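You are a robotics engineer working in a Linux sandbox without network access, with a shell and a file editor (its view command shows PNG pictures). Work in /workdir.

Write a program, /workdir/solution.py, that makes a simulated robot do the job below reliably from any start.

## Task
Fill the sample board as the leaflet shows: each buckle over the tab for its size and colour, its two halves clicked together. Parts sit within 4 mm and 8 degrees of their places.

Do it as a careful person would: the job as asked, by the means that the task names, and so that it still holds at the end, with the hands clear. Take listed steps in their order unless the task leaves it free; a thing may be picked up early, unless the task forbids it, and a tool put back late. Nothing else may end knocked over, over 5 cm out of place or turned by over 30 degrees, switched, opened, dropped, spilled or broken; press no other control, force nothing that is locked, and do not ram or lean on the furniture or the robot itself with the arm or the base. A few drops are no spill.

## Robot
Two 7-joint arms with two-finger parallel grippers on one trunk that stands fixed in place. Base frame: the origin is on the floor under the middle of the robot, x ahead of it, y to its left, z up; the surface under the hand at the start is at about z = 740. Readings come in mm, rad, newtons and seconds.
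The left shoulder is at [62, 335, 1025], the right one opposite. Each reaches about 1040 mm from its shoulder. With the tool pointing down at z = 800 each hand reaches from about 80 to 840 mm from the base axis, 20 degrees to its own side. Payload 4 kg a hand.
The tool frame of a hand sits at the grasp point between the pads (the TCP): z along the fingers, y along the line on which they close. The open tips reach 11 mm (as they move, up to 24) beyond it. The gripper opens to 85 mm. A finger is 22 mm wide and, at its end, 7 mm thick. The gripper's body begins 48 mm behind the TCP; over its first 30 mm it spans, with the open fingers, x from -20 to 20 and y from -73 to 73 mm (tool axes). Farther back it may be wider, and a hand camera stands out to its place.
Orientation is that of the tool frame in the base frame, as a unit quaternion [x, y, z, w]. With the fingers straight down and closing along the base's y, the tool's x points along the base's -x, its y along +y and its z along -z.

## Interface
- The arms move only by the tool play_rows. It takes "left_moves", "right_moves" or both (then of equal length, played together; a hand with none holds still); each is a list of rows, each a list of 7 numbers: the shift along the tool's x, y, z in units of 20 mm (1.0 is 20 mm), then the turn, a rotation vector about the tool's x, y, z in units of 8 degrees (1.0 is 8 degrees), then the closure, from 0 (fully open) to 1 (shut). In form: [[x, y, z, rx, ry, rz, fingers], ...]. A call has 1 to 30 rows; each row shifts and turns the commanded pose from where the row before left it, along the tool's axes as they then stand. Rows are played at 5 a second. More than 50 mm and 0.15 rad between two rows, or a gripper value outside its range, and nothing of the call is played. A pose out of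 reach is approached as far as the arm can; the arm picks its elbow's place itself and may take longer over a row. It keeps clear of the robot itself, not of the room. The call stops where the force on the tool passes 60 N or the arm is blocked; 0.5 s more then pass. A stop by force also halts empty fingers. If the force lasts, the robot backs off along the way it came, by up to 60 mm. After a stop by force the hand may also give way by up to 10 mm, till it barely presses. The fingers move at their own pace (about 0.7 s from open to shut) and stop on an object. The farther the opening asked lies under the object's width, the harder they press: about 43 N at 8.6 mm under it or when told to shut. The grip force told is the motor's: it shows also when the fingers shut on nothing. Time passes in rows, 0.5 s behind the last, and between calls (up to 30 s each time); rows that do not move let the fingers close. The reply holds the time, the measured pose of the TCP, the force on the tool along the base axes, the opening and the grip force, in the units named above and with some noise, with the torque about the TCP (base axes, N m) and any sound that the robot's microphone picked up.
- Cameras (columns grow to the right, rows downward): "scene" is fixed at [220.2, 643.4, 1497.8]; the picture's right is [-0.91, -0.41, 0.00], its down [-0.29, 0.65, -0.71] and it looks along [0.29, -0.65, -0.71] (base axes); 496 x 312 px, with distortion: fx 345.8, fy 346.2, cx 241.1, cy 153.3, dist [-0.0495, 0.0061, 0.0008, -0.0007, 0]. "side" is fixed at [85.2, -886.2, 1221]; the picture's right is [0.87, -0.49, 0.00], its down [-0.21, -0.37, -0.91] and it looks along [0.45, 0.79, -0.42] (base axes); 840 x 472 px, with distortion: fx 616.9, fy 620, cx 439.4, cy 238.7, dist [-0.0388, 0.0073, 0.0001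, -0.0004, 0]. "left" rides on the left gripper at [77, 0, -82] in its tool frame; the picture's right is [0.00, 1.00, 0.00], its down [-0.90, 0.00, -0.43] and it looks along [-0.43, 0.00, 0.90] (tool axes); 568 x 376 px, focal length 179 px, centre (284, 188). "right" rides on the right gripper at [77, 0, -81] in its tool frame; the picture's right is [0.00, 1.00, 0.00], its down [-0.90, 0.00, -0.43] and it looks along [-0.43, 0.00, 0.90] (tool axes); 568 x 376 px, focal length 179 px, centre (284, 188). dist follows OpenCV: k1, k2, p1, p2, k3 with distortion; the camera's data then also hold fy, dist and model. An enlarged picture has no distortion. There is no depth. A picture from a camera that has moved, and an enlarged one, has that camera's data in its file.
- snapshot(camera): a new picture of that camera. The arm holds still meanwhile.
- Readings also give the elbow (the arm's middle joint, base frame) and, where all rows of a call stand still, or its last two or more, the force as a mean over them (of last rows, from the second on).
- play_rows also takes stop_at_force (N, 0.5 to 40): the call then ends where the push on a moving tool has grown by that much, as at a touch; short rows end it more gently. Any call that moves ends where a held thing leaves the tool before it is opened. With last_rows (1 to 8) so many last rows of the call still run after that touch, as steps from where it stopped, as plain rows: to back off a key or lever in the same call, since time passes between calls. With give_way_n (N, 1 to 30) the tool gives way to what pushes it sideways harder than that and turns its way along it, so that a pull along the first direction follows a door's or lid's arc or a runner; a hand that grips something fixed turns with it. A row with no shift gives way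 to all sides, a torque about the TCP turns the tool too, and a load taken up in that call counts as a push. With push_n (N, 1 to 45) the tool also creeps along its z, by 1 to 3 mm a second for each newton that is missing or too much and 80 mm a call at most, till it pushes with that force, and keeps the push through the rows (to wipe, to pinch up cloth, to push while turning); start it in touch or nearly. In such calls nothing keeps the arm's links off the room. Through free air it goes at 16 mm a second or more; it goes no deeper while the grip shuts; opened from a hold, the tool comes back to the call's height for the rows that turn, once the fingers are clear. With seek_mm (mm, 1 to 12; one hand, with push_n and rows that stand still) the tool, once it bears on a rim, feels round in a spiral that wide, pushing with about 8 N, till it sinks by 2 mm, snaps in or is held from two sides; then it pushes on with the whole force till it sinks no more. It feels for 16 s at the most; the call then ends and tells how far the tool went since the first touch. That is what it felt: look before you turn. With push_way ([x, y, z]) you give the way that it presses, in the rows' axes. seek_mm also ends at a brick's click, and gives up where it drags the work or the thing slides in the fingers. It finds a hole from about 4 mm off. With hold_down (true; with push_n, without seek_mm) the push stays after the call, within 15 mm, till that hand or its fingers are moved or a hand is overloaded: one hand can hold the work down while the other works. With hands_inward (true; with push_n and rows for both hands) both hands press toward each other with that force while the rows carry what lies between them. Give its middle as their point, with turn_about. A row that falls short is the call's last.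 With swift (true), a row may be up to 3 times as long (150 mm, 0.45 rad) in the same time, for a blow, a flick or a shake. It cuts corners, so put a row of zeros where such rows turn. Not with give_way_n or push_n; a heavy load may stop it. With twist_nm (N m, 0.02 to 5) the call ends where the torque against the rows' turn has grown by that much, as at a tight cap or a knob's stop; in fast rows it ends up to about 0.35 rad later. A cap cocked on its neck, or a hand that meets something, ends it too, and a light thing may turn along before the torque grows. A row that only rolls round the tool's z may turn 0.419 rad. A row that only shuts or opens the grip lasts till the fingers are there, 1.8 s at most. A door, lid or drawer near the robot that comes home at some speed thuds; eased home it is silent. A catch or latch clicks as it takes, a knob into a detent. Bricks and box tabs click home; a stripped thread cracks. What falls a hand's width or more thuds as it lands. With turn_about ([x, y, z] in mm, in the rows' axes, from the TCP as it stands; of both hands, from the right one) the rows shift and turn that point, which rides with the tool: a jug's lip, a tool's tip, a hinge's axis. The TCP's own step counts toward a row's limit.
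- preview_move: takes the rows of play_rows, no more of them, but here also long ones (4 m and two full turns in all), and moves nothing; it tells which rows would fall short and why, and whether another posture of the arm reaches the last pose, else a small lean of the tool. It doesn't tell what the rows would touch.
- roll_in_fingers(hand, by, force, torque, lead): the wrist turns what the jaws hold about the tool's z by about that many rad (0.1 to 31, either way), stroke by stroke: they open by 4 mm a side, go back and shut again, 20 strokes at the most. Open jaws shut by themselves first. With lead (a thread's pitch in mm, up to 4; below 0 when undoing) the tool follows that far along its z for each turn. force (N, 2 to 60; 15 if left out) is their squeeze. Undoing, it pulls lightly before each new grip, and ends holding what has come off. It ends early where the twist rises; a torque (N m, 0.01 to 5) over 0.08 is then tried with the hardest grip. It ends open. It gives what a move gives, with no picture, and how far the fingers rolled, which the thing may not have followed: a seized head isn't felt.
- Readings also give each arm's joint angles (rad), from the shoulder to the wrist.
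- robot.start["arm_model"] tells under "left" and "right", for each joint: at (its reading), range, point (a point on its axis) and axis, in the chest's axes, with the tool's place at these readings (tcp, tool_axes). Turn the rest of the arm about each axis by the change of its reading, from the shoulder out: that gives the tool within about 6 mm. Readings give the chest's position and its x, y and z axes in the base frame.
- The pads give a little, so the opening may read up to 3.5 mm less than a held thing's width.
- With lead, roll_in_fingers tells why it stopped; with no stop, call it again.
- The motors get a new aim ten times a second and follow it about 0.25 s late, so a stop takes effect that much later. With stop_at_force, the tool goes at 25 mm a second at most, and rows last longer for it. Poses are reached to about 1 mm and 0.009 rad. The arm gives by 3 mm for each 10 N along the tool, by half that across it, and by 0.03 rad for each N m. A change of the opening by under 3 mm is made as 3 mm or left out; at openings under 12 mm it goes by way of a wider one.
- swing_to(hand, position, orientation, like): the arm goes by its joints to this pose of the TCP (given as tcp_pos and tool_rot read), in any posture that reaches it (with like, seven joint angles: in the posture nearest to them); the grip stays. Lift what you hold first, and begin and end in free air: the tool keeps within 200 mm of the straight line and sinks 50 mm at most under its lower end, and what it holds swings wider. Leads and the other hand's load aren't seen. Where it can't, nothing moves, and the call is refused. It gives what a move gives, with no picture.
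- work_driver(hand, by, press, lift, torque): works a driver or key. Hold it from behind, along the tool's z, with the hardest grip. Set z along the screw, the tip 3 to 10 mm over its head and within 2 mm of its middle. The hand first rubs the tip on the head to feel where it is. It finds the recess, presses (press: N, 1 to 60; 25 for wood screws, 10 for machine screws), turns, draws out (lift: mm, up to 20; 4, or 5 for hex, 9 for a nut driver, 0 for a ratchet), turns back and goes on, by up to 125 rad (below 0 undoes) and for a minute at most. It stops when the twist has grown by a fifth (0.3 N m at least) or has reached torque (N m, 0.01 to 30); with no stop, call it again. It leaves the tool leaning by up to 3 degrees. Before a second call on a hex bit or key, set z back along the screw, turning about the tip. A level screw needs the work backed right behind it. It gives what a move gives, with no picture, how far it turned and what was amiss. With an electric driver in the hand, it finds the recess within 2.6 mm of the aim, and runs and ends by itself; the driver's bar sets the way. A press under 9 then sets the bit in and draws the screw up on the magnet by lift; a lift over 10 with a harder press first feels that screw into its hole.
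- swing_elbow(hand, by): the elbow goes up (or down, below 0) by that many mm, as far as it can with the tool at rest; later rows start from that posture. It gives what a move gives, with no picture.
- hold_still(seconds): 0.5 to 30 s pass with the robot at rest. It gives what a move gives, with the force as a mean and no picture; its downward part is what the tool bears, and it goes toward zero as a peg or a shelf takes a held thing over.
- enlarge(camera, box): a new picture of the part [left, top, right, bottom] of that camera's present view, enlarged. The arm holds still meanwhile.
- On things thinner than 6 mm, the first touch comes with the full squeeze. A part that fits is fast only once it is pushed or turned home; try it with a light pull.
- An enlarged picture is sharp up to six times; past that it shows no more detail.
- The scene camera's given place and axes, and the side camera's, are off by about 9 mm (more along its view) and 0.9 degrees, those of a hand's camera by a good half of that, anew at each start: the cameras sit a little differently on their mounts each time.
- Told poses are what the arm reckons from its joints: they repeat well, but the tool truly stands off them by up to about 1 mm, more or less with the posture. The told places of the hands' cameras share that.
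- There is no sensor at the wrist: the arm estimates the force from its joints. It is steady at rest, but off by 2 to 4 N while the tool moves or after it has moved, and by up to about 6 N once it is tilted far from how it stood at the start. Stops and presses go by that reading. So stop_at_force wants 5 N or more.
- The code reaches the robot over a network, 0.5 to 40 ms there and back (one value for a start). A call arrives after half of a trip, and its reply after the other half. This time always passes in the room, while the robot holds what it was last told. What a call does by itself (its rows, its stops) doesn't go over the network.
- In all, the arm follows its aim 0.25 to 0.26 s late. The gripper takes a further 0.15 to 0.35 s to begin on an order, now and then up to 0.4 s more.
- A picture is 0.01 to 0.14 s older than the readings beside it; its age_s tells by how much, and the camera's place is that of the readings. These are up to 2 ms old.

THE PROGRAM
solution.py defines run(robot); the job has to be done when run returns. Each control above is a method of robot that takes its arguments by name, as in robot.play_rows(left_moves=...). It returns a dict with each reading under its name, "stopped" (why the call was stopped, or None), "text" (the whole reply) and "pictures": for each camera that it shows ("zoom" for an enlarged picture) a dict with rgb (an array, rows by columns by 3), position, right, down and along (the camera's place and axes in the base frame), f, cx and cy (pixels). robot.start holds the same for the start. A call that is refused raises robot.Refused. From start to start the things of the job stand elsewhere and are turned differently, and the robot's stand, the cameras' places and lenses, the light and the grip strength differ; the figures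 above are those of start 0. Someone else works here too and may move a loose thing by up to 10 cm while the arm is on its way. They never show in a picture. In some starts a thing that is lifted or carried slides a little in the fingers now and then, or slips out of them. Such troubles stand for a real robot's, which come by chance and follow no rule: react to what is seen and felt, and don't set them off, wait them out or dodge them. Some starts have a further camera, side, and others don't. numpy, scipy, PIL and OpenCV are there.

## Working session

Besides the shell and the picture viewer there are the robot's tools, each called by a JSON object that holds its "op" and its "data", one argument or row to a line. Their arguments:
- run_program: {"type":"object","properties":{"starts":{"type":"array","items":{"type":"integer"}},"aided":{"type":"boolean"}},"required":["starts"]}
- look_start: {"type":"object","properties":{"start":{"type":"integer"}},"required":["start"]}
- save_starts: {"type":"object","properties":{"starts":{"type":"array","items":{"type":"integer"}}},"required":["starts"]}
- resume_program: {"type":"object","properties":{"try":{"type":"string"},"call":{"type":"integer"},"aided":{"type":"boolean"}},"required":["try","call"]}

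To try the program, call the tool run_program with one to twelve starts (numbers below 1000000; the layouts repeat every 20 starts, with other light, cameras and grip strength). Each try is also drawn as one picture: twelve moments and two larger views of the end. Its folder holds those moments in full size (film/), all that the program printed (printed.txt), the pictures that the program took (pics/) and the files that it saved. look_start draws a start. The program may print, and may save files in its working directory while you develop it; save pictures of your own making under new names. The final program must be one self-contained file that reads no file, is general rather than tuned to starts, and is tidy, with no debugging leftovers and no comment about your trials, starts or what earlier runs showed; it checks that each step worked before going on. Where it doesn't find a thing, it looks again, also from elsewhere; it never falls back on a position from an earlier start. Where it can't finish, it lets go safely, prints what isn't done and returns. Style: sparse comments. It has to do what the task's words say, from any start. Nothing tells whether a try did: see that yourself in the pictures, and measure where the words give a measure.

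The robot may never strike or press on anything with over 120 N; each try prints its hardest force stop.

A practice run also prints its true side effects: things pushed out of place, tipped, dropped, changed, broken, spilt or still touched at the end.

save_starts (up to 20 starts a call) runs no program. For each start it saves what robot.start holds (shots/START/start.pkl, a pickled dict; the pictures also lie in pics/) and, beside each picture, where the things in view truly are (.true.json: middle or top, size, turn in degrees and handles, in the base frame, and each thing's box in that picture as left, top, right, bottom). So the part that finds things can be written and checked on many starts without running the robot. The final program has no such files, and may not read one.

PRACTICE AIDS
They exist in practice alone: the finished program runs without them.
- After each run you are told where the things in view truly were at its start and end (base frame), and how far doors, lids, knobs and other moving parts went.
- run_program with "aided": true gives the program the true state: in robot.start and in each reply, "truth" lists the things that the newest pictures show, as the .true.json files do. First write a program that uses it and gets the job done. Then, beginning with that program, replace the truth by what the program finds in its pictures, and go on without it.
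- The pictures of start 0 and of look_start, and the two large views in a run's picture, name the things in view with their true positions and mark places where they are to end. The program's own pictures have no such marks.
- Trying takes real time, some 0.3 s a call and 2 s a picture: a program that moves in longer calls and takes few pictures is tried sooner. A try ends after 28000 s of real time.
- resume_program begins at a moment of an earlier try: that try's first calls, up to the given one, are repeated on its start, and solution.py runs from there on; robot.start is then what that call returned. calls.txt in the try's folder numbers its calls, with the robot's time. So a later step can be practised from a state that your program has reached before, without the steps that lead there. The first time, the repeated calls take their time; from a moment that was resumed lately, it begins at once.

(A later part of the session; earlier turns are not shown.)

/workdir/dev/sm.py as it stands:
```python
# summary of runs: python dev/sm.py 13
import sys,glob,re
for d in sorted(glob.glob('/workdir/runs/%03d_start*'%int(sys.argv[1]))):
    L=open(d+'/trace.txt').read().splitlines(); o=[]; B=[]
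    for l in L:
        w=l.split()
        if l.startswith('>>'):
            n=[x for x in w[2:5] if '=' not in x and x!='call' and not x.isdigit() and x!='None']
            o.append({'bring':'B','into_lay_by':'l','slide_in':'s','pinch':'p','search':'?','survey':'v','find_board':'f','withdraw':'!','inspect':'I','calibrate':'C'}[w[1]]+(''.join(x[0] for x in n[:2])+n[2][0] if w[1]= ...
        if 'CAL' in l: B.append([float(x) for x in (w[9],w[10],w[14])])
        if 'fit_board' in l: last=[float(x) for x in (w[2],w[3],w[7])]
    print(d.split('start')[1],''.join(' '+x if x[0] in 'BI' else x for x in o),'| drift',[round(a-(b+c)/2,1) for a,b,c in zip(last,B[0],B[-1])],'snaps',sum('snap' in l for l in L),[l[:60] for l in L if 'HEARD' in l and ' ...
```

```bash
cd /workdir && python dev/sm.py 14 | cut -c1-900; for s in 9 11 17 18; do echo == $s; grep -E "DROP" runs/014_start$s/trace.txt | sed 's/  DROP //; s/\.0//g; s/[][()]//g' | awk '{printf "%s%s%s %s%s%s y%s t%s z%s%s | ", substr($1,1,1),substr($2,1,1),substr($3,1,1),$4,$5,$6,$7,$8,$9,$10}'; echo;  grep Trying runs/014_start$s/trace.txt | grep -v dropped | sort | uniq -c | cut -c1-150; done
```

```text
11 CfCf Bwtb?v! Bwtb?fv! Bwtb?v! Bwtb?vvvvvvvvvvvvvv! Bwtb?vvvvvvvvvvvvvv! Bwrb! Bwrb?fv! Bwrb?fvl Bwrb Bwbb! Bwbb?v?v?v?v! Bwbb?v?v?v! Bwbb?v?v?v! Bwbb?v?v! Bwbb?v Bwrcl! Bwrc?fvl! Bwrc?fvlsp Bwbcl! Bwbc?fvl! Bwbc?fvlsp Bntb! Bntb?fvvvvvvvvvvvvvv! Bntb?fvvvvvvvvvvvvvv! Bnrb! Bnrb?fv Bnbb! Bnbb?fvl! Bnbb?fv Bnrcl! Bnrc?fv! Bnrc?fvl! Bnrc?fvlsp Bnbcl! Bnbc?vl! Bnbc?fv?fv?fv?fv! Bnbc?fv?fv?fv?fv! Bnbc?fv?fv?fv?fv! Bnbc?fv?fv?fv?fv! Bnbc?fv?fv?fv?fv! Bnbc?fv?fv?fv?fv! Bnbc?fv?fv?fv?fv! Bnbc?fv?fv?fv?fv! Bnbc?fv?fv?fv?fv! Bnbc?fv?fv?fv?fv! If Bwtb?vvvvvvvvvvvvvv! Bwtb?vvvvvvvvvvvvvv! Bntb?fvvvvvvvvvvvvvv! Bntb?fvvv?vvvvvvvvvvvvvv!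 Bnbc?fv?fv?fv! Bnbc?fv?fv?fv?fv! Bnbc?fv?fv?fv?fv! Bnbc?fv?fv?fv?fv! Bnbc?fv?fv?fv?fv! Bnbc?fv?fv?fv?fv! Bnbc?fv?fv?fv?fv! Bnbc?fv?fv?fv?fv! Bnbc?fvvv?fv?fv?fv! Bnbc?fv?fv?fv?fv! Bnbc?fv?fv?fv?fv! Bnbc?fv?fv?fv?fv! If Bwtb?vvvvvvvvvvvvvv! Bwtb?vvvvvvv?vvvvvvvvvvvvv
17 CfCf Bwtb?v?v! Bwtb?fv! Bwtb?fvl Bwtb Bwrb! Bwrb?fv! Bwrb?fvl Bwrb Bwbb! Bwbb?v! Bwbb?v Bwtc?vl! Bwtc?vl! Bwtc?fv! Bwtc?v! Bwtc?v! Bwtc?vlsp Bwrcl! Bwrc?fvl! Bwrc?fvlssp Bwbcl! Bwbc?v! Bwbc?v! Bwbc?v! Bwbc?v! Bwbc?vl! Bwbc?fvlsp Bntb! Bntb?fvl! Bntb?fv Bnrb! Bnrb?fvl! Bnrb?fv! Bnrb?fv Bnbb! Bnbb?v! Bnbb?v! Bnbb?v! Bnbb?v! Bnbb?v! Bnbb?v! Bnbb?v! Bnbb?v! Bnbb?v! Bnbb?v! Bnbb?v! Bntcl! Bntc?fv! Bntc?fvl! Bntc?fvlsp Bnrcl! Bnrc?fvl! Bnrc?fvlsp If Bnbb?v! Bnbb?v! Bnbb?v! Bnbb?v! Bnbb?v! Bnbb?v! Bnbb?v! Bnbb?v! Bnbb?v! Bnbb?v! Bnbb?v! Bnbb?v! If Bnbb?v! Bnbb?v! Bnbb?v! Bnbb?v! Bnbb?v! Bnbb?v! Bnbb?v! Bnbb?v! Bnbb?v! Bnbb?v! Bnbb?v! Bnbb?v! If Bnbb?v! Bnbb?v! | drift [-0.5, 0.6, 0.0] snaps 5 []
18 CfCf Bwtb?v! Bwtb?fv! Bwtb?fv Bwrb! Bwrb?v! Bwrb?fv! Bwrb?v! Bwrb?v! Bwrb?v! Bwrb?vl Bwrb Bwbb?v! Bwbb?vl! Bwbb?fv Bwtc?vl! Bwtc?vl! Bwtc?v! Bwtc?vlsp Bwrcl! Bwrc?fvl! Bwrc?fvlsp Bwbcl! Bwbc?vl! Bwbc?fvlsp Bntb! Bntb?fv! Bntb?fvl Bntb Bnrb! Bnrb?fvvvvvvvvvvvvvv! Bnrb?fvvvvvvvvvvvvvv! Bnbb! Bnbb?fvl! Bnbb?fv Bntcl! Bntc?fvl! Bntc?fvlsp Bnbcl! Bnbc?fvvvl! Bnbc?fvlsp If Bnrb?fvvvvvvvvvvvvvv! Bnrb?fvvvvvvvvvvvvvv! If Bnrb?fvvvvvvvvvvvvvv! Bnrb?fvvvvvvvvvvvvvv! If Bnrb?fvvvvvvvvvvvvvv! | drift [0.8, -0.2, 0.1] snaps 5 []
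9 CfCf Bwtb?v! Bwtb?fv! Bwtb?fvl Bwtb Bwrb! Bwrb?fv! Bwrb?fvl Bwrb Bwbb! Bwbb?v! Bwbb?vl! Bwbb?v Bwtc?vl! Bwtc?v! Bwtc?v! Bwtc?v! Bwtc?v! Bwtc?v! Bwtc?v! Bwtc?v! Bwtc?v! Bwtc?v! Bwtc?v! Bwtc?v! Bwrcl! Bwrc?fvl! Bwrc?fvlsp Bwbcl! Bwbc?vl! Bwbc?fvlsp Bntb! Bntb?fv?fv?fv! Bntb?fvl Bntb Bnrb! Bnrb?fv! Bnrb?fv Bnbb! Bnbb?v! Bnbb?fvl Bnbb Bntcl! Bntc?fvl! Bntc?fvlsp Bnrcl! Bnrc?fvl! Bnrc?fvlsp Bnbcl! Bnbc?fvl! Bnbc?fvlsp If Bwtc! Bwtc?v! Bwtc?v! Bwtc?v! Bwtc?v! Bwtc?v! Bwtc?v! Bwtc?v! Bwtc?v! Bwtc?v! Bwtc?v! Bwtc?v! If Bwtc?v! Bwtc?v! Bwtc?v! Bwtc?v! Bwtc?v! Bwtc?v! Bwtc?v! Bwtc?v! Bwtc?v! Bwtc?v! Bwtc?v! Bwtc?v! If Bwtc?v! Bwtc?v! | drift [0.3, -1.1, -0.2] snaps 5 []
== 9
wtb -18,117,12, y-95, t91, z747,778 | wtb 75,-71,14, y-92, t105, z750,778 | wrb 50,80,7, y-92, t90, z750,765 | wrb 67,42,7, y-92, t90, z750,765 | wbb 52,217,17, y-92, t62, z748,786 | wbb -10,145,7, y-73, t89, z748,766 | wtc 21,-138,4, y-90, t90, z740,770 | wrc 15,-6,6, y-90, t90, z750,765 | wrc 20,-4,7, y-86, t90, z750,765 | wbc -52,-251,9, y-90, t82, z744,777 | wbc -3,-5,12, y-87, t100, z750,776 | ntb -30,11,15, y-91, t64, z750,781 | ntb -43,-23,13, y-81, t90, z750,777 | nrb -11,111,6, y-92, t90, z750,762 | nrb -25,71,14, y-87, t69, z750,778 | nbb -59,188,4, y-93, t90, z748,760 | nbb -58,77,13, y-106, t105, z750,777 | ntc -101,-114,5, y-90, t90, z750,762 | ntc -105,-108,5, y-90, t90, z750,762 | nrc -110,-17,5, y-87, t90, z750,762 | nrc -115,-3,6, y-85, t90, z750,762 | nbc -114,77,5, y-89, t90, z750,762 | nbc -107,78,6, y-85, t90, z750,762 | 
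     37   Trying again: a finger met something beside the wide teal clip
      1   Trying again: the wide black body was not gripped as meant
== 11
wtb -21,133,6, y-88, t89, z740,773 | wrb 59,53,7, y-91, t90, z750,765 | wrb 71,21,13, y-89, t103, z750,777 | wbb 60,204,15, y-90, t66, z748,783 | wbb 67,151,7, y-117, t91, z748,765 | wrc 11,-40,6, y-88, t90, z750,765 | wrc 14,-26,6, y-89, t90, z750,765 | wbc -14,-59,11, y-89, t83, z746,778 | wbc 4,24,14, y-85, t104, z750,780 | ntb -38,-39,16, y-114, t90, z750,783 | nrb -52,-1,6, y-91, t90, z750,762 | nbb -51,103,12, y-90, t90, z750,775 | nbb -109,75,6, y-110, t90, z750,762 | nrc -107,-117,5, y-87, t90, z750,762 | nrc -111,-54,5, y-87, t90, z750,762 | nbc -48,-147,2, y-89, t90, z744,762 | nbc -78,-40,22, y-92, t130, z750,795 | 
      2   Trying again: a finger met something beside the wide teal body
     34   Trying again: the narrow black clip could not be made out
      2   Trying again: the narrow black clip was not gripped as meant
      1   Trying again: the narrow red clip was not gripped as meant
      7   Trying again: the narrow teal body was not found
      3   Trying again: the wide black body could not be made out
      7   Trying again: the wide teal body was not found
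== 17
wtb 65,-50,7, y-88, t90, z750,765 | wtb 72,-58,14, y-90, t104, z750,777 | wrb 52,77,7, y-92, t90, z750,765 | wrb 73,15,14, y-89, t104, z750,778 | wbb 60,198,15, y-82, t67, z748,782 | wbb 68,138,7, y-84, t90, z748,766 | wtc 17,-155,6, y-95, t90, z748,765 | wtc 23,-136,6, y-97, t87, z738,773 | wrc 12,-20,7, y-88, t90, z750,765 | wrc 9,-13,7, y-87, t90, z750,765 | wbc -27,-138,5, y-94, t89, z739,772 | wbc -4,-11,11, y-86, t81, z746,777 | ntb -44,-35,6, y-91, t90, z750,762 | ntb -78,-62,6, y-96, t90, z750,762 | nrb -39,33,6, y-91, t90, z750,762 | nrb -81,11,6, y-101, t90, z750,762 | nbb -61,169,4, y-91, t90, z748,760 | nbb -56,146,2, y-90, t91, z740,765 | ntc -101,-126,6, y-88, t90, z750,762 | ntc -108,-113,6, y-76, t90, z750,762 | nrc -105,-43,6, y-88, t90, z750,762 | nrc -111,-14,6, y-94, t90, z750,762 | 
     35   Trying again: a finger met something beside the narrow black body
      4   Trying again: a finger met something beside the wide black clip
      3   Trying again: a finger met something beside the wide teal clip
      1   Trying again: stopped in row 5 (left hand): the held thing left the tool; the commanded pose is now the measured one
      1   Trying again: the narrow black body was not gripped as meant
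      1   Trying again: the narrow teal clip was not gripped as meant
== 18
wtb 8,82,8, y-87, t90, z750,765 | wtb 42,13,8, y-84, t90, z750,765 | wrb -9,214,6, y-88, t90, z748,763 | wrb 29,134,7, y-84, t88, z740,773 | wbb 54,173,13, y-83, t91, z745,779 | wbb 22,128,8, y-91, t90, z750,765 | wtc 27,-215,20, y-90, t90, z763,778 | wtc 18,-140,7, y-90, t90, z748,766 | wrc 24,-56,15, y-89, t90, z750,779 | wrc 13,-19,7, y-85, t90, z750,765 | wbc -29,-152,7, y-89, t90, z748,765 | wbc 9,63,7, y-90, t90, z750,765 | ntb -34,-2,18, y-89, t60, z750,783 | ntb -57,-34,7, y-116, t90, z750,762 | nrb -0,147,7, y86, t90, z740,773 | nbb -60,92,14, y-75, t105, z750,776 | nbb -80,89,7, y-73, t90, z750,762 | ntc -105,-107,6, y-88, t90, z750,762 | ntc -113,-89,6, y-90, t90, z750,762 | nbc -61,-58,14, y-88, t89, z750,779 | nbc -78,-16,6, y-89, t90, z750,762 | 
      4   Trying again: a finger met something beside the wide red body
      1   Trying again: a finger met something beside the wide teal clip
      7   Trying again: the narrow red body was not found
```

```bash
cd /workdir && f() { awk -v a="$2" -v k="$3" '$0~"DROP "a{c++} c>=k' runs/014_start$1/trace.txt | cut -c1-130; }; f 9 "wide teal clip" 1 | grep -E "plan|feel|fit_part teal" | sed -n 1,26p; for x in "11|wide teal body|1" "11|narrow teal body|1" "11|narrow black clip|2" "17|narrow black body|2" "18|narrow red body|1"; do IFS='|' read s n k <<< "$x"; f $s "$n" $k | grep -m1 search_parts | cut -c1-20; done
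```

```text
    #69 fit_part teal 440.2 -132.9 748.5 -0.0 -0.0 -1.0 | d -0.1 -1.3 -0.0 -0.0 -0.0 -2.7 | s 0.66 n 131
    #69 fit_part teal 437.9 -135.4 740.5 -0.0 0.0 0.0 | d -1.1 -1.6 -0.0 -0.0 0.0 -1.7 | s 0.73 n 141
    #69 fit_part teal 437.6 -136.6 739.4 -7.8 -1.0 1.0 | d -2.8 -4.9 -9.1 -7.8 -0.9 -0.7 | s 0.77 n 151
    #69 fit_part teal 440.4 -132.0 749.7 2.3 1.7 -0.5 | d 1.8 -1.7 -3.4 2.6 -13.3 -1.9 | s 0.64 n 130
    #69 fit_part teal 440.7 -132.5 750.7 -2.5 -11.8 1.1 | d -2.7 -2.2 -2.7 -2.7 3.2 -0.2 | s 0.71 n 139
    #69 fit_part teal 440.6 -132.6 749.6 1.2 -4.0 -0.3 | d -0.5 -4.8 -3.0 -13.9 -4.3 -1.5 | s 0.63 n 126
    #69 fit_part teal 437.9 -136.2 742.3 -11.9 4.4 -0.2 | d -3.3 -1.2 -12.1 3.1 4.8 -1.2 | s 0.71 n 142
    #69 fit_part teal 532.9 -67.6 748.6 0.0 0.0 -2.8 | d -0.5 -0.0 0.0 0.0 0.0 -2.8 | s 0.57 n 106
    #69 fit_part teal 535.0 -68.5 740.5 0.0 0.0 -1.0 | d -0.3 -0.8 -0.0 0.0 0.0 -1.0 | s 0.66 n 118
    plan right (-14, True, 46, 8) tilt 0 layby
    #70 fit_part teal 531.1 -68.1 748.5 -0.0 -0.0 -2.2 | d 1.5 0.5 -0.0 -0.0 -0.0 -1.3 | s 0.33 n 85
    #70 fit_part teal 536.2 -68.6 740.8 -0.0 -0.0 -1.0 | d 1.2 -0.1 0.3 -0.0 -0.0 -0.1 | s 0.39 n 109
    #70 fit_part teal 532.9 -64.8 749.4 20.6 -0.4 -0.1 | d -2.2 3.6 8.8 20.6 -0.3 0.9 | s 0.85 n 204
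    #70 fit_part teal 532.9 -64.9 749.3 20.4 -0.4 -0.1 | d 9.5 3.9 -2.8 20.2 -15.0 3.5 | s 0.84 n 205
    #70 fit_part teal 532.9 -64.8 749.3 20.5 -0.4 -0.1 | d 3.4 3.9 -4.9 20.5 14.6 -1.8 | s 0.88 n 209
    #70 fit_part teal 532.8 -64.8 749.4 20.6 -0.4 -0.1 | d 6.5 0.8 -4.8 5.6 -0.1 0.9 | s 0.84 n 199
    #70 fit_part teal 532.5 -65.2 748.7 17.3 2.6 -1.5 | d 6.2 6.6 -3.5 32.3 2.8 -0.1 | s 0.50 n 121
    plan right (-14, True, 46, 8) tilt 0 layby
    #71 fit_part teal 532.6 -67.7 748.8 -0.0 -0.0 0.2 | d -0.5 -0.3 0.3 -0.0 -0.0 0.4 | s 0.34 n 86
    #71 fit_part teal 537.4 -63.9 740.4 -0.0 0.0 -1.8 | d -1.4 1.2 -0.2 -0.0 0.0 -1.7 | s 0.33 n 88
    #71 fit_part teal 533.2 -64.8 749.0 20.0 -0.4 -0.1 | d 0.4 -0.1 -0.4 -0.5 0.1 -0.0 | s 0.87 n 215
    #71 fit_part teal 532.9 -64.9 749.2 19.9 -0.3 -0.1 | d 6.5 3.9 -3.7 19.8 -15.1 2.7 | s 0.86 n 212
    #71 fit_part teal 533.2 -64.8 749.0 20.0 -0.3 -0.1 | d 0.5 4.0 -4.4 19.9 14.5 -2.6 | s 0.86 n 214
    #71 fit_part teal 533.0 -64.9 749.2 19.9 -0.2 -0.1 | d 3.5 0.7 -4.9 4.9 -0.2 0.1 | s 0.88 n 218
    #71 fit_part teal 533.1 -64.9 749.1 19.8 -0.3 -0.1 | d 3.6 6.9 -3.0 34.8 -0.3 -0.0 | s 0.89 n 220
    r feel True off -0.3 3.5 4.7 -0.5 0.1 0.0 F [1.2, 1.3, 3.8]
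    #19 search_parts
    #145 search_part
    #220 search_part
    #169 search_part
    #146 search_part
```

```bash
cd /workdir; ls; wc -l src/*.py; cat dev/mk.sh; cat src/a_geometry.py
```

```text
dev
pics
runs
shots
solution.py
src
start0
  194 src/a_geometry.py
  335 src/b_vision.py
  141 src/c_arm.py
  545 src/d_task.py
 1215 total
#!/bin/bash
cd /workdir; cat src/*.py > solution.py; if [ "$1" != final ]; then cat dev/wrap.py $2 >> solution.py; fi; python -c "import ast;ast.parse(open('solution.py').read())"
"""Fill the buckle sample board in the leaflet's order, guided by the two hand cameras.

Lengths are in mm and angles in degrees; poses are 4 x 4 matrices in the base frame.
A hand's pose is its tool frame turned upright: z points to the wrist, x away from the camera.
"""
from collections import namedtuple
from contextlib import suppress
from operator import attrgetter, itemgetter

import cv2
import numpy as np
from scipy.optimize import least_squares
from scipy.spatial.transform import Rotation

inv = np.linalg.inv


# Geometry

def shift(x=0.0, y=0.0, z=0.0):
    pose = np.eye(4)
    pose[:3, 3] = x, y, z
    return pose


def turn(x=0.0, y=0.0, z=0.0):
    pose = np.eye(4)
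    pose[:3, :3] = Rotation.from_rotvec([x, y, z], degrees=True).as_matrix()
    return pose


def from_vector(v):
    return shift(*v[:3]) @ turn(*v[3:])


def to_vector(pose):
    return np.r_[pose[:3, 3], Rotation.from_matrix(pose[:3, :3]).as_rotvec(degrees=True)]


def place(pose, points):
    return np.asarray(points, float) @ pose[:3, :3].T + pose[:3, 3]


def heading(pose):
    return np.degrees(np.arctan2(pose[1, 0], pose[0, 0]))


def tilt(pose):
    return np.degrees(np.arccos(np.clip(pose[2, 2], -1, 1)))


def raised(pose, by):
    return shift(z=by) @ pose


def level(pose, z):
    return shift(*pose[:2, 3], z) @ turn(z=heading(pose))


def near(pose, other, distance, angle):
    apart = to_vector(inv(pose) @ other)
    return np.linalg.norm(apart[:3]) < distance and np.linalg.norm(apart[3:]) < angle


def ramp(value, low, high):
    return np.clip((value - low) / (high - low), 0, 1)


# Shapes are lists of convex pieces: (corners, rounding radius).

def box(x0, x1, y0, y1, z0, z1, r=0.0):
    y0, y1 = sorted((y0, y1))
    return np.array([(x, y, z) for x in (x0 + r, x1 - r) for y in (y0 + r, y1 - r)
                     for z in (z0 + r, z1 - r)]), r


def loft(*sections):
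    """Convex piece through rectangular sections (x, y0, y1, z0, z1)."""
    return np.array([(x, y, z) for x, y0, y1, z0, z1 in sections
                     for y in (y0, y1) for z in (z0, z1)], float), 0.0


def moved(pieces, pose):
    return [(place(pose, corners), r) for corners, r in pieces]


def corners_of(pieces):
    return np.vstack([corners for corners, _ in pieces])


def pieces_of(parts):
    return [piece for part in parts for piece in moved(part.shape.pieces, part.pose)]


def overlap(pieces, others):
    """Whether two shapes meet when seen from above."""
    ours, theirs = ([cv2.convexHull(corners[:, :2].astype(np.float32)) for corners, _ in shape]
                    for shape in (pieces, others))
    return any(cv2.intersectConvexConvex(a, b)[0] > 0 for a in ours for b in theirs)


MIRROR = np.diag([1.0, -1, 1, 1])


class Shape(namedtuple("Shape", "pieces windows width height back front")):
    """A buckle part; its windows cover the openings, whose edges are too dim to go by."""

    @property
    def middle(self):
        return np.array([(self.back + self.front) / 2, 0, self.height / 2])

    def solid(self, pose):
        return moved(self.pieces + self.windows, pose)


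def body_shape(width, height, length, waist):
    """The origin is under the middle of the mouth; x runs to the slot."""
    half, wall = width / 2, length - 13
    a, b, c, d = ((x, -y, y, 0, height) for x, y in zip(waist, (half, half - 6, half - 6, half)))
    side = [box(wall - 1, length - 4, half - 3, half, 0, height, 0.6)]
    pieces = [loft((0, -half, half, 0, height), a, b), loft(b, c), loft(c, d, (wall, -half, half, 0, height)),
              box(length - 5, length, -half, half, 0, height, 1.4), *side, *moved(side, MIRROR)]
    return Shape(pieces, [box(wall - 2, length - 2, 1 - half, half - 1, 0.5, height - 0.5)], width, height, 0, length)


def clip_shape(width, height, prong, root, barb, knee, taper):
    """The origin is under the middle of the shoulder; x runs along the prongs."""
    half, low, high = width / 2, 3, height - 3

    def section(x, inset):
        return x, half - inset, half - np.interp(x, (0, knee), (root, 8.4)), low, high

    side = [box(-25, -6, half - 3.4, half, 0, height, 0.6),
            loft(section(-1, 4), section(barb, 4)),
            loft(section(barb, 3), section(knee, 3), section(taper, 3), section(prong, 6))]
    pieces = [box(-29, -24, -half, half, 0, height, 1.4),
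              box(-17.5, -14, 3 - half, half - 3, 2, height - 2),
              box(-7, 0, -half, half, 0, height, 0.6),
              loft((-1, -2.3, 2.3, low, high), (prong - 7.5, -2.3, 2.3, low, high),
                   (prong - 5, -1.5, 1.5, low + 1.5, high - 1.5)), *side, *moved(side, MIRROR)]
    return Shape(pieces, [box(-27, -2, 1 - half, half - 1, 0.5, height - 0.5)], width, height, -29, prong)


def buckle_shape(body, clip):
    return body._replace(pieces=body.pieces + clip.pieces, windows=body.windows + clip.windows, back=clip.back)


SIZES = ("wide", "narrow")
COLOURS = ("teal", "red", "black")
SHAPES = {
    ("wide", "body"): body_shape(46, 15, 52, (10, 16, 27, 34.4)),
    ("narrow", "body"): body_shape(33, 12, 45, (8, 13, 22, 27.7)),
    ("wide", "clip"): clip_shape(46, 15, 34, 6.1, 12.6, 18.5, 25.2),
    ("narrow", "clip"): clip_shape(33, 12, 27, 5.4, 10.4, 19.5, 20.2),
}
SHAPES.update({(size, "buckle"): buckle_shape(SHAPES[size, "body"], SHAPES[size, "clip"]) for size in SIZES})

# Sample board: the origin is the middle of its top; x runs from the narrow row to the wide row.
BOARD_HALF = (145, 130)
LANES = (-83, 0, 83)
LABEL_X = {"wide": 11.9, "narrow": -116.7}
LABEL_HALF = (5.85, 32.1)
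MOUTH_X = {"wide": 55, "narrow": -75}
TAB_HEIGHT = 12
TABS = [box(x - 3, x + 3, y - half, y + half, 0, TAB_HEIGHT) for x, half in ((98, 19), (-39, 12.5)) for y in LANES]
BOARD_THICKNESS, TRAY_THICKNESS = 10, 8
BOARD_Z = 740 + BOARD_THICKNESS
BOARD = [box(-BOARD_HALF[0], BOARD_HALF[0], -BOARD_HALF[1], BOARD_HALF[1], -BOARD_THICKNESS, 0)]

TOOL_IN_HAND = turn(y=180)
CAMERA_IN_HAND = TOOL_IN_HAND @ shift(76.8, 0, -81.4) @ turn(y=-25.5) @ turn(z=90)
OPEN = 85.0


def tip_reach(opening):
    """How far the fingertips stand beyond the TCP."""
    return np.interp(opening, (0, 33, 46, 60, 72, 81, 85), (24, 23.2, 22, 20, 17, 13.5, 11.3))


def hand_pieces(opening):
    """The gripper, as far as its own camera sees it."""
    half, tip = opening / 2, -tip_reach(opening)

    def link(x, *joints):
        return corners_of([box(-x, x, y, y, z, z) for y, z in joints]), 5.5

    knuckle = (half + 8, tip + 44)
    finger = [box(-11, 11, half, half + 7.5, tip, tip + 38),
              link(3, (half + 9, tip + 16), knuckle),
              link(9, knuckle, (half + 25.5, tip + 50), (half / 3 + 48, 84)),
              link(14.5, knuckle, (13, 76))]
    return [box(-20, 20, -45, 45, 54, 75)] + finger + moved(finger, MIRROR)
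```

```bash
cd /workdir; cat src/b_vision.py
```

```text
# Vision

CREAM = np.array([0.03, 0, -0.11])


class View:
    """A hand camera's picture, with the camera's pose corrected for its mount."""

    def __init__(self, picture, mount, opening, white=CREAM):
        self.told = np.eye(4)
        axes = np.column_stack([picture["right"], picture["down"], picture["along"]])
        self.told[:3, :3] = Rotation.from_matrix(axes).as_matrix()
        self.told[:3, 3] = picture["position"]
        self.camera = self.told @ mount
        self.hand = self.told @ inv(CAMERA_IN_HAND)
        self.f = picture["f"]
        self.centre = np.array([picture["cx"], picture["cy"]]) - 0.5
        self.rgb = np.asarray(picture["rgb"], np.float32)
        self.size = self.rgb.shape[:2]
        self.white = white
        self.hidden = self.mask(moved(hand_pieces(opening), self.hand), grow=1.5 * self.f / 179)
        self._likeness = {}

    def project(self, points):
        local = place(inv(self.camera), points)
        depth = np.maximum(local[..., 2], 1.0)
        return self.centre + self.f * local[..., :2] / depth[..., None], depth

    def mask(self, pieces, grow=0.0):
        image = np.zeros(self.size, np.uint8)
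        for corners, r in pieces:
            pixels, depth = self.project(corners)
            hull = cv2.convexHull(np.clip(pixels * 16, -1e5, 1e5).astype(np.int32))
            cv2.fillConvexPoly(image, hull, 1, shift=4)
            rim = int(round(2 * (grow + r * self.f / depth.mean())))
            if rim > 1:
                cv2.polylines(image, [hull], True, 1, min(rim, 50), shift=4)
        return image

    def sample(self, image, pixels, outside=0):
        p = np.asarray(pixels, np.float32)
        p = p[None] if p.ndim == 2 else p
        out = cv2.remap(image, p[..., 0], p[..., 1], cv2.INTER_LINEAR,
                        borderMode=cv2.BORDER_CONSTANT, borderValue=(outside,) * 3)
        return out[0] if np.ndim(pixels) == 2 else out

    def shows(self, points):
        return self.sample(self.hidden.astype(np.float32), self.project(points)[0], 1) < 0.01

    def scale(self, point):
        """Pixels per mm at a point."""
        return self.f / self.project(point)[1]

    def colours(self, points):
        return self.sample(self.rgb, self.project(points)[0])[self.shows(points)]

    def likeness(self, colour):
        """Per pixel, 0 to 1: how much it looks like plastic of that colour."""
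        if colour not in self._likeness:
            log = np.log(cv2.GaussianBlur(self.rgb, (0, 0), 0.8) + 4)
            red, green, blue = np.moveaxis(log - self.white, 2, 0)
            a, b = red - green, blue - green
            dark = np.percentile(log.mean(2), 97) - log.mean(2)
            if colour == "red":
                like = np.minimum(ramp(a, 0.1, 0.22), ramp(a + b, 0.25, 0.5))
            elif colour == "teal":
                like = np.minimum(ramp(-a, 0.12, 0.3), ramp(b, 0.02, 0.1))
            else:
                like = np.maximum(ramp(b - 0.5 * np.maximum(a, 0), 0.0, 0.08), ramp(dark, 1.4, 1.9))
                like = np.minimum(like, np.minimum(ramp(abs(a), 0.3, 0.16), ramp(dark, 0.1, 0.3)))
            self._likeness[colour] = like.astype(np.float32)
        return self._likeness[colour]

    def top_view(self, image, middle, z, reach, step):
        """The picture spread on a level plane (rows along x, columns along y), and where it is valid."""
        ticks = np.arange(-reach, reach + step / 2, step)
        x, y = np.meshgrid(middle[0] + ticks, middle[1] + ticks, indexing="ij")
        points = np.dstack([x, y, np.full_like(x, z)])
        return self.sample(image, self.project(points)[0]), self.shows(points), points


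Edges = namedtuple("Edges", "points normals pads")


def part_edges(shape, behind):
    """Gives a function that lists the visible silhouette of a shape at a pose."""
    def edges(view, pose):
        points, normals, pads = [], [], []
        for corners, r in shape.pieces:
            pixels, depth = view.project(place(pose, corners))
            ring = cv2.convexHull(pixels.astype(np.float32), returnPoints=False).ravel()
            for i, j in zip(ring, np.roll(ring, -1)):
                along = pixels[j] - pixels[i]
                length = np.hypot(*along)
                count = int(length / max(2.0, view.f / depth[i]))
                if count:
                    normal = np.array([along[1], -along[0]]) / length
                    normal *= np.sign(normal @ (pixels[i] - pixels.mean(0)))
                    t = (np.arange(count)[:, None] + 0.5) / count
                    points.append(corners[i] + t * (corners[j] - corners[i]))
                    normals.append(np.tile(normal, (count, 1)))
                    pads.append(np.full(count, (r - 0.1) * view.f / depth[i]))
        if not points:
            return Edges(np.zeros((0, 3)), np.zeros((0, 2)), np.zeros(0))
        points, normals, pads = map(np.concatenate, (points, normals, pads))
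        pixels = view.project(place(pose, points))[0]
        covered = view.mask([*shape.solid(pose), *behind]) | view.hidden
        free = np.ones(len(points), bool)
        for out in (2.0, 3.5):
            free &= view.sample(covered.astype(np.float32), pixels + (pads[:, None] + out) * normals, 1) < 0.3
        return Edges(points[free], normals[free], pads[free])
    return edges


def board_edges(clutter):
    """Gives a function that lists the visible borders of the labels and the board, facing the white."""
    points, ways = [], []
    rectangles = [((x, y), LABEL_HALF, 1, 1.5, 14) for x in LABEL_X.values() for y in LANES]
    for middle, half, sign, trim, count in rectangles + [((0, 0), BOARD_HALF, -1, 8, 34)]:
        for axis in (0, 1):
            span = half[1 - axis] - trim
            for side in (-1, 1):
                for t in np.linspace(-span, span, count):
                    point, way = np.r_[middle, 0.0], np.zeros(3)
                    point[axis] += side * half[axis]
                    point[1 - axis] += t
                    way[axis] = side * sign
                    points.append(point)
                    ways.append(way)
    points, ways = np.array(points), np.array(ways)

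    def edges(view, pose):
        pixels = view.project(place(pose, points))[0]
        along = view.project(place(pose, points + np.cross(ways, (0, 0, 1))))[0] - pixels
        normals = along[:, ::-1] * (1, -1) / np.maximum(np.hypot(*along.T), 1e-6)[:, None]
        across = view.project(place(pose, points + ways))[0] - pixels
        normals *= np.sign((normals * across).sum(1))[:, None]
        covered = cv2.dilate(view.hidden | view.mask(clutter), np.ones((7, 7)), borderValue=1)
        free = view.sample(covered.astype(np.float32), pixels, 1) < 0.3
        return Edges(points[free], normals[free], np.zeros(free.sum()))
    return edges


def find_steps(view, image, pixels, normals, reach, sign):
    """Along each normal: the offset and size of the best step (sign 0: any change of colour)."""
    ticks = np.arange(-reach - 1, reach + 1.01, 0.5)
    line = pixels[:, None] + ticks[:, None] * normals[:, None]
    aside = (normals[:, ::-1] * (1, -1))[:, None]
    profile = sum(view.sample(image, line + k * aside) for k in (-1, 0, 1)) / 3
    profile = np.atleast_3d(profile)
    slope = (profile[:, 3:] + profile[:, 2:-1] - profile[:, 1:-2] - profile[:, :-3]) / 2
    ticks = ticks[1:-2] + 0.25
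    slope = np.maximum(sign * slope.mean(2), 0) if sign else np.sqrt((slope ** 2).mean(2))
    best = np.clip((slope * np.exp(-0.5 * (ticks / reach) ** 2)).argmax(1), 1, len(ticks) - 2)
    before, peak, after = (slope[np.arange(len(best)), best + k] for k in (-1, 0, 1))
    fine = 0.25 * np.clip((before - after) / np.minimum(before - 2 * peak + after, -1e-6), -2, 2)
    return ticks[best] + fine, peak * (peak >= np.maximum(before, after))


Fit = namedtuple("Fit", "pose support count edges targets found")
SUPPORT = attrgetter("support")


def fit(view, edges_of, start, leeway, stages, pivot=(0, 0, 0)):
    """Pose whose edges best meet the picture. Leeway is the expected error of start in its own axes;
    a stage is (image, search reach in pixels, sign of the step, least step)."""
    base, back = start @ shift(*pivot), shift(*-np.asarray(pivot, float))
    change, leeway = np.zeros(6), np.asarray(leeway, float)
    pose = start
    for image, reach, sign, least in stages:
        edges = edges_of(view, pose)
        if len(edges.points) < 12:
            return Fit(pose, 0.0, 0, edges, None, None)
        pixels = view.project(place(pose, edges.points))[0] + edges.pads[:, None] * edges.normals
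        offset, step = find_steps(view, image, pixels, edges.normals, reach, sign)
        targets = pixels + (offset - edges.pads)[:, None] * edges.normals
        found = step > least

        def misses(v):
            seen = view.project(place(base @ from_vector(v) @ back, edges.points))[0]
            return ((seen - targets) * edges.normals).sum(1)

        scale = reach / 4
        for _ in range(4):
            miss = misses(change)
            slope = np.column_stack([(misses(change + 0.01 * e) - miss) / 0.01 for e in np.eye(6)])
            weight = found / (1 + (miss / scale) ** 2) / (3 * scale) ** 2
            normal = slope.T @ (weight[:, None] * slope) + np.diag(leeway ** -2)
            change = change - np.linalg.solve(normal, slope.T @ (weight * miss) + change / leeway ** 2)
        pose = base @ from_vector(change) @ back
    found &= abs(misses(change)) < max(1.0, 0.4 * view.scale(pose[:3, 3]))
    return Fit(pose, found.mean(), int(found.sum()), edges, targets, found)


def fit_board(view, start, leeway, clutter, reaches):
    return fit(view, board_edges(clutter), start, leeway, [(view.rgb, r, 1, 6) for r in reaches])


def colour_match(view, shape, colour, pose, behind):
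    """How well the colour fills the silhouette and keeps inside it, 0 to 1."""
    pieces, like = moved(shape.pieces, pose), view.likeness(colour)
    inside = view.mask(pieces) > view.hidden
    taken = view.mask([*shape.solid(pose), *behind], 1.5) | view.hidden
    around = view.mask(pieces, 5 * view.scale(pose[:3, 3])) > taken
    return like[inside].sum() / (inside.sum() + like[around].sum() + 1)


def fit_part(view, shape, colour, start, leeway, slack, behind=()):
    """Slack is how far the silhouette may lie from where start puts it."""
    reach = max(3.0, slack * view.scale(place(start, shape.middle)))
    edges, log = part_edges(shape, behind), np.log(view.rgb + 25)
    fine = [(log, 3, 0, 0.03), (view.rgb, 2, 0, 2.5), (view.rgb, 2, 0, 2.5)]
    by_colour = [(view.likeness(colour), round(r), -1, 0.08) for r in (reach, reach, (reach + 3) / 2)]
    by_contrast = [(log, round(r), 0, 0.03) for r in (0.7 * reach, (reach + 3) / 3)]
    seen = fit(view, edges, start, leeway, by_colour + fine, shape.middle)
    if seen.support < 0.85:
        seen = max(seen, fit(view, edges, start, leeway, by_contrast + fine, shape.middle), key=SUPPORT)
    genuine = seen.count >= 25 and colour_match(view, shape, colour, seen.pose, behind) > 0.4
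    return seen if genuine else seen._replace(support=0.0)


def correlate(image, kernel):
    return cv2.filter2D(image.astype(np.float32), -1, kernel.astype(np.float32), borderType=cv2.BORDER_CONSTANT)


def outline(pieces, radius, step):
    """A shape seen from above, in the layout of top_view."""
    image = np.zeros((2 * radius + 1,) * 2, np.uint8)
    for corners, _ in pieces:
        hull = cv2.convexHull(((corners[:, 1::-1] / step + radius) * 16).astype(np.int32))
        cv2.fillConvexPoly(image, hull, 1, shift=4)
    return image.astype(np.float32)


def search_board(view):
    """Best match for a white board with six dark labels, anywhere in the picture."""
    step, radius = 3.0, 72
    grey, valid, points = view.top_view(view.rgb.min(2), view.camera[:2, 3] + (100, 0), BOARD_Z, 480, step)
    ground = cv2.morphologyEx(grey, cv2.MORPH_CLOSE, np.ones((9, 9)))
    white = ramp(ground / np.percentile(grey[valid], 97), 0.5, 0.85)
    print_marks = ramp(1 - grey / (ground + 1), 0.08, 0.3) * white * valid
    white = (white - 0.5) * valid
    lx, ly = LABEL_HALF
    labels = [box(x - lx, x + lx, y - ly, y + ly, 0, 0) for x in LABEL_X.values() for y in LANES]
    best = (-np.inf, None)
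    for yaw in range(-45, 46, 3):
        board = outline(moved(BOARD, turn(z=yaw)), radius, step)
        dark = outline(moved(labels, turn(z=yaw)), radius, step)
        rim = cv2.dilate(board, np.ones((7, 7))) - board
        score = (correlate(white, board / board.sum() - rim / rim.sum())
                 + correlate(print_marks, dark / dark.sum() - board / board.sum()))
        at = np.unravel_index(score.argmax(), score.shape)
        if score[at] > best[0]:
            best = (score[at], shift(*points[at]) @ turn(z=yaw))
    return best[1]


def detect_board(view, guess):
    """The board's fit near the guess or else anywhere in the picture; None if it is not there."""
    leeway, reaches = (10, 10, 6, 1.5, 1.5, 3), (12, 8, 5, 3, 2, 2)
    fits = [] if guess is None else [fit_board(view, guess, leeway, (), reaches)]
    if not fits or fits[0].support < 0.8:
        fits.append(fit_board(view, search_board(view), leeway, (), reaches[1:]))
    seen = max(fits, key=SUPPORT)
    return seen if seen.support > 0.62 and seen.count > 140 else None


def calibrate(views, fits):
    """The camera's error of mount and the board's pose that explain all views at once."""
    start = level(fits[0].pose, BOARD_Z)

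    def unpack(v):
        return from_vector(v[:6]), start @ shift(*v[6:9]) @ turn(z=v[9])

    def misses(v):
        mount, board = unpack(v)
        result = [v[:6] / (5, 5, 5, 1, 1, 1), v[8:9] / 2]
        for view, seen in zip(views, fits):
            local = place(inv(view.told @ mount) @ board, seen.edges.points)
            miss = view.centre + view.f * local[:, :2] / local[:, 2:] - seen.targets
            result.append((miss * seen.edges.normals).sum(1)[seen.found] / 3)
        return np.concatenate(result)

    solved = least_squares(misses, np.zeros(10))
    return *unpack(solved.x), 3 * solved.fun[7:].std()


def board_white(views, board):
    """The board's colour as a logarithm, from pixels that are not clipped."""
    spots = place(board, [(x, y, 0) for x in (-135, -85, -10, 40, 70) for y in (-122, -42, 42, 122)])
    samples = np.vstack([view.colours(spots) for view in views])
    samples = np.log(samples[samples.max(1) < 245] + 4)
    return np.median(samples - samples[:, 1:2], 0) if len(samples) > 10 else CREAM


def label_colours(views, board, size):
    """The colours of a row's labels, lane by lane."""
    def redness(lane):
        spots = place(board, [(LABEL_X[size] + x, lane + y, 0) for x in (-4, 0, 4) for y in range(-30, 31, 3)])
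        red, green, _ = sum(view.colours(spots).sum(0) for view in views) + 1
        return red / green

    ranked = dict(zip(sorted(LANES, key=redness), ("teal", "black", "red")))
    return [ranked[lane] for lane in LANES]


def search_parts(view, colour, names, middle, reach, known):
    """Guesses (name, pose) for parts of that colour that lie around middle, apart from the known pieces."""
    step, radius, margin, mid = 1.25, 44, 62, 7
    like = view.likeness(colour) * (1 - view.mask(known, 2))
    like, valid, points = view.top_view(like, middle, middle[2] + mid, reach + margin * step, step)
    like = like * valid
    blurred = cv2.GaussianBlur(like, (0, 0), 12 / step)
    peaks = (blurred == cv2.dilate(blurred, np.ones((25, 25)))) & (blurred > 0.15)
    peaks = np.argwhere(peaks[margin:-margin, margin:-margin]) + margin
    guesses = []
    for i, j in sorted(peaks, key=lambda at: np.linalg.norm(points[tuple(at)] - middle))[:6]:
        patch = like[i - margin:i + margin + 1, j - margin:j + margin + 1]
        ray = points[i, j] - view.camera[:3, 3]
        shear = np.eye(4)
        shear[:2, 2] = -ray[:2] / ray[2]
        for name in names:
            matches = []
            for yaw in range(-180, 180, 10):
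                lying = turn(z=yaw) @ shift(-SHAPES[name].middle[0], 0, -mid)
                inside = outline(moved(SHAPES[name].pieces, shear @ lying), radius, step)
                common, around = (cv2.matchTemplate(patch, kernel, cv2.TM_CCORR)
                                  for kernel in (inside, cv2.dilate(inside, np.ones((15, 15)))))
                score = common / (inside.sum() + around - common)
                di, dj = np.array(np.unravel_index(score.argmax(), score.shape)) + radius - margin
                matches.append((score.max(), name, shift(*points[i + di, j + dj]) @ lying))
            matches.sort(key=itemgetter(0), reverse=True)
            other_way = next(match for match in matches if not near(match[2], matches[0][2], np.inf, 45))
            guesses += [match for match in (matches[0], other_way) if match[0] > max(0.35, matches[0][0] - 0.08)]
    return [(name, pose) for _, name, pose in sorted(guesses, key=itemgetter(0), reverse=True)]
```

```bash
cd /workdir; cat src/c_arm.py
```

```text
# Arms

class Setback(Exception):
    """A step did not work out."""


ROW_UNITS = np.array([-20, 20, -20, -8, 8, -8])
SHOULDER, WRIST_IN_HAND = (62, 335, 1025), (0, 0, 310)
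FOLDED, STRETCHED, ACROSS = 248, 698, 230
EASY_POSTURE = (-0.2, 0.5, -0.8, 1.4, 0.4, 1.35, 2.5)


class Arm:
    def __init__(self, robot, side):
        self.robot, self.side = robot, side
        self.outward = 1 if side == "left" else -1
        self.shoulder = np.multiply(SHOULDER, (1, self.outward, 1))
        self.rest = shift(380, 450 * self.outward, 1030)
        self.reply = robot.start
        self.asked = OPEN
        self.yaw = 0.0
        self.sounds = []
        self.unreached = []
        self.mount, self.white, self.clarity, self.board_z = np.eye(4), CREAM, 1.0, BOARD_Z

    def call(self, control, **arguments):
        try:
            return getattr(self.robot, control)(**arguments)
        except self.robot.Refused as refusal:
            raise Setback(refusal) from None

    def read(self, name):
        return self.reply[f"{self.side}_{name}"]

    @property
    def pose(self):
        tool = shift(*self.read("tcp_pos"))
        tool[:3, :3] = Rotation.from_quat(self.read("tool_rot")).as_matrix()
        return tool @ TOOL_IN_HAND

    def extension(self, pose):
        return np.linalg.norm(place(pose, WRIST_IN_HAND) - self.shoulder)

    def reaches(self, pose, stretch=0):
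        return (FOLDED - stretch < self.extension(pose) < STRETCHED + stretch and self.outward * pose[1, 3] > -ACROSS
                and not any(near(pose, other, 20, 5) for other in self.unreached))

    def within_reach(self, pose):
        """The pose, drawn level toward the shoulder as far as needed."""
        while self.extension(pose) > STRETCHED:
            way = (self.shoulder - place(pose, WRIST_IN_HAND))[:2]
            pose = shift(*5 * way / np.linalg.norm(way)) @ pose
        return pose

    def shortfall(self, goal):
        self.unreached = [goal, *self.unreached[:5]]
        return Setback(f"the {self.side} arm fell short")

    def play(self, rows, **options):
        """Plays rows of shifts and turns in the hand's axes; tells why they were stopped, if they were."""
        rows = [[*map(float, row / ROW_UNITS), float(1 - self.asked / OPEN)] for row in rows]
        for first in range(0, len(rows), 30):
            self.reply = self.call("play_rows", **{f"{self.side}_moves": rows[first:first + 30]}, **options)
            if self.reply.get("heard"):
                self.sounds.append(str(self.reply["heard"]))
            self.yaw += (heading(self.pose) - self.yaw + 180) % 360 - 180
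            if self.reply["stopped"]:
                return self.reply["stopped"]
        return None

    def rows_to(self, goal, step):
        """A straight way that turns round the side that the wrist allows, and two rows to come to rest."""
        yaw = self.yaw + (heading(goal) - self.yaw + 180) % 360 - 180
        if abs(yaw - self.yaw) > 15:
            yaw = self.outward * ((self.outward * yaw + 35) % 360 - 35)
        start, end = (np.r_[pose[:3, 3], angle, to_vector(turn(z=-angle) @ pose)[3:]]
                      for pose, angle in ((self.pose, self.yaw), (goal, yaw)))
        way = end - start
        count = int(max(np.linalg.norm(way[:3]) / step, (abs(way[3]) + np.linalg.norm(way[4:])) / 6)) + 1
        poses = [shift(*v[:3]) @ turn(z=v[3]) @ turn(*v[4:]) for v in np.linspace(start, end, count + 1)]
        return [to_vector(inv(a) @ b) for a, b in zip(poses, poses[1:])] + [np.zeros(6)] * 2

    def move(self, goal, step=35, opening=None):
        if opening is not None:
            self.asked = min(opening, OPEN)
        for _ in range(3):
            stopped = self.play(self.rows_to(goal, step))
            if stopped:
                raise Setback(stopped)
            if near(goal, self.pose, 3, 2):
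                return
        raise self.shortfall(goal)

    def align(self, goal):
        for _ in range(4):
            if near(goal, self.pose, 0.35, 0.3):
                return
            self.move(goal, 10)

    def feel(self, goal, step=2.0):
        """Goes toward the goal until something is touched; tells whether it was."""
        touched = self.play(self.rows_to(goal, step), stop_at_force=7) is not None
        if not touched and not near(goal, self.pose, 5.5, 4):
            raise self.shortfall(goal)
        return touched

    def grip(self, opening):
        self.asked = min(opening, OPEN)
        self.play([np.zeros(6)] * 4)

    def holds(self, width):
        return self.asked < width - 5 and abs(self.read("opening") - width) < 4

    def centre_on(self, held):
        """A held part lies midway between the fingers, which tells the camera's sideways error."""
        self.mount = self.mount @ shift(-0.6 * np.clip(held[1, 3], -1.5, 1.5))

    def swing(self, goal):
        """Goes by the joints to the posture in which the wrist has room to turn."""
        tool = goal @ TOOL_IN_HAND
        self.reply = self.call("swing_to", hand=self.side, position=tool[:3, 3].tolist(), like=list(EASY_POSTURE),
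                               orientation=Rotation.from_matrix(tool[:3, :3]).as_quat().tolist())
        self.yaw = heading(self.pose)

    def look(self, around=None):
        """A picture; enlarged to the given points, if any."""
        if around is None:
            picture = self.call("snapshot", camera=self.side)["pictures"][self.side]
        else:
            whole = self.robot.start["pictures"][self.side]
            size = np.array(np.shape(whole["rgb"])[1::-1])
            local = place(inv(self.pose @ CAMERA_IN_HAND @ self.mount), around)
            pixels = (whole["cx"], whole["cy"]) + whole["f"] * local[:, :2] / np.maximum(local[:, 2:], 1)
            low, high = np.clip(pixels.min(0), 0, size), np.clip(pixels.max(0), 0, size)
            extent = size * np.clip(((high - low) / size).max(), 0.25, 1)
            corner = np.clip((low + high - extent) / 2, 0, size - extent)
            window = [int(round(v)) for v in (*corner, *(corner + extent))]
            picture = self.call("enlarge", camera=self.side, box=window)["pictures"]["zoom"]
        return View(picture, self.mount, self.read("opening"), self.white)
```

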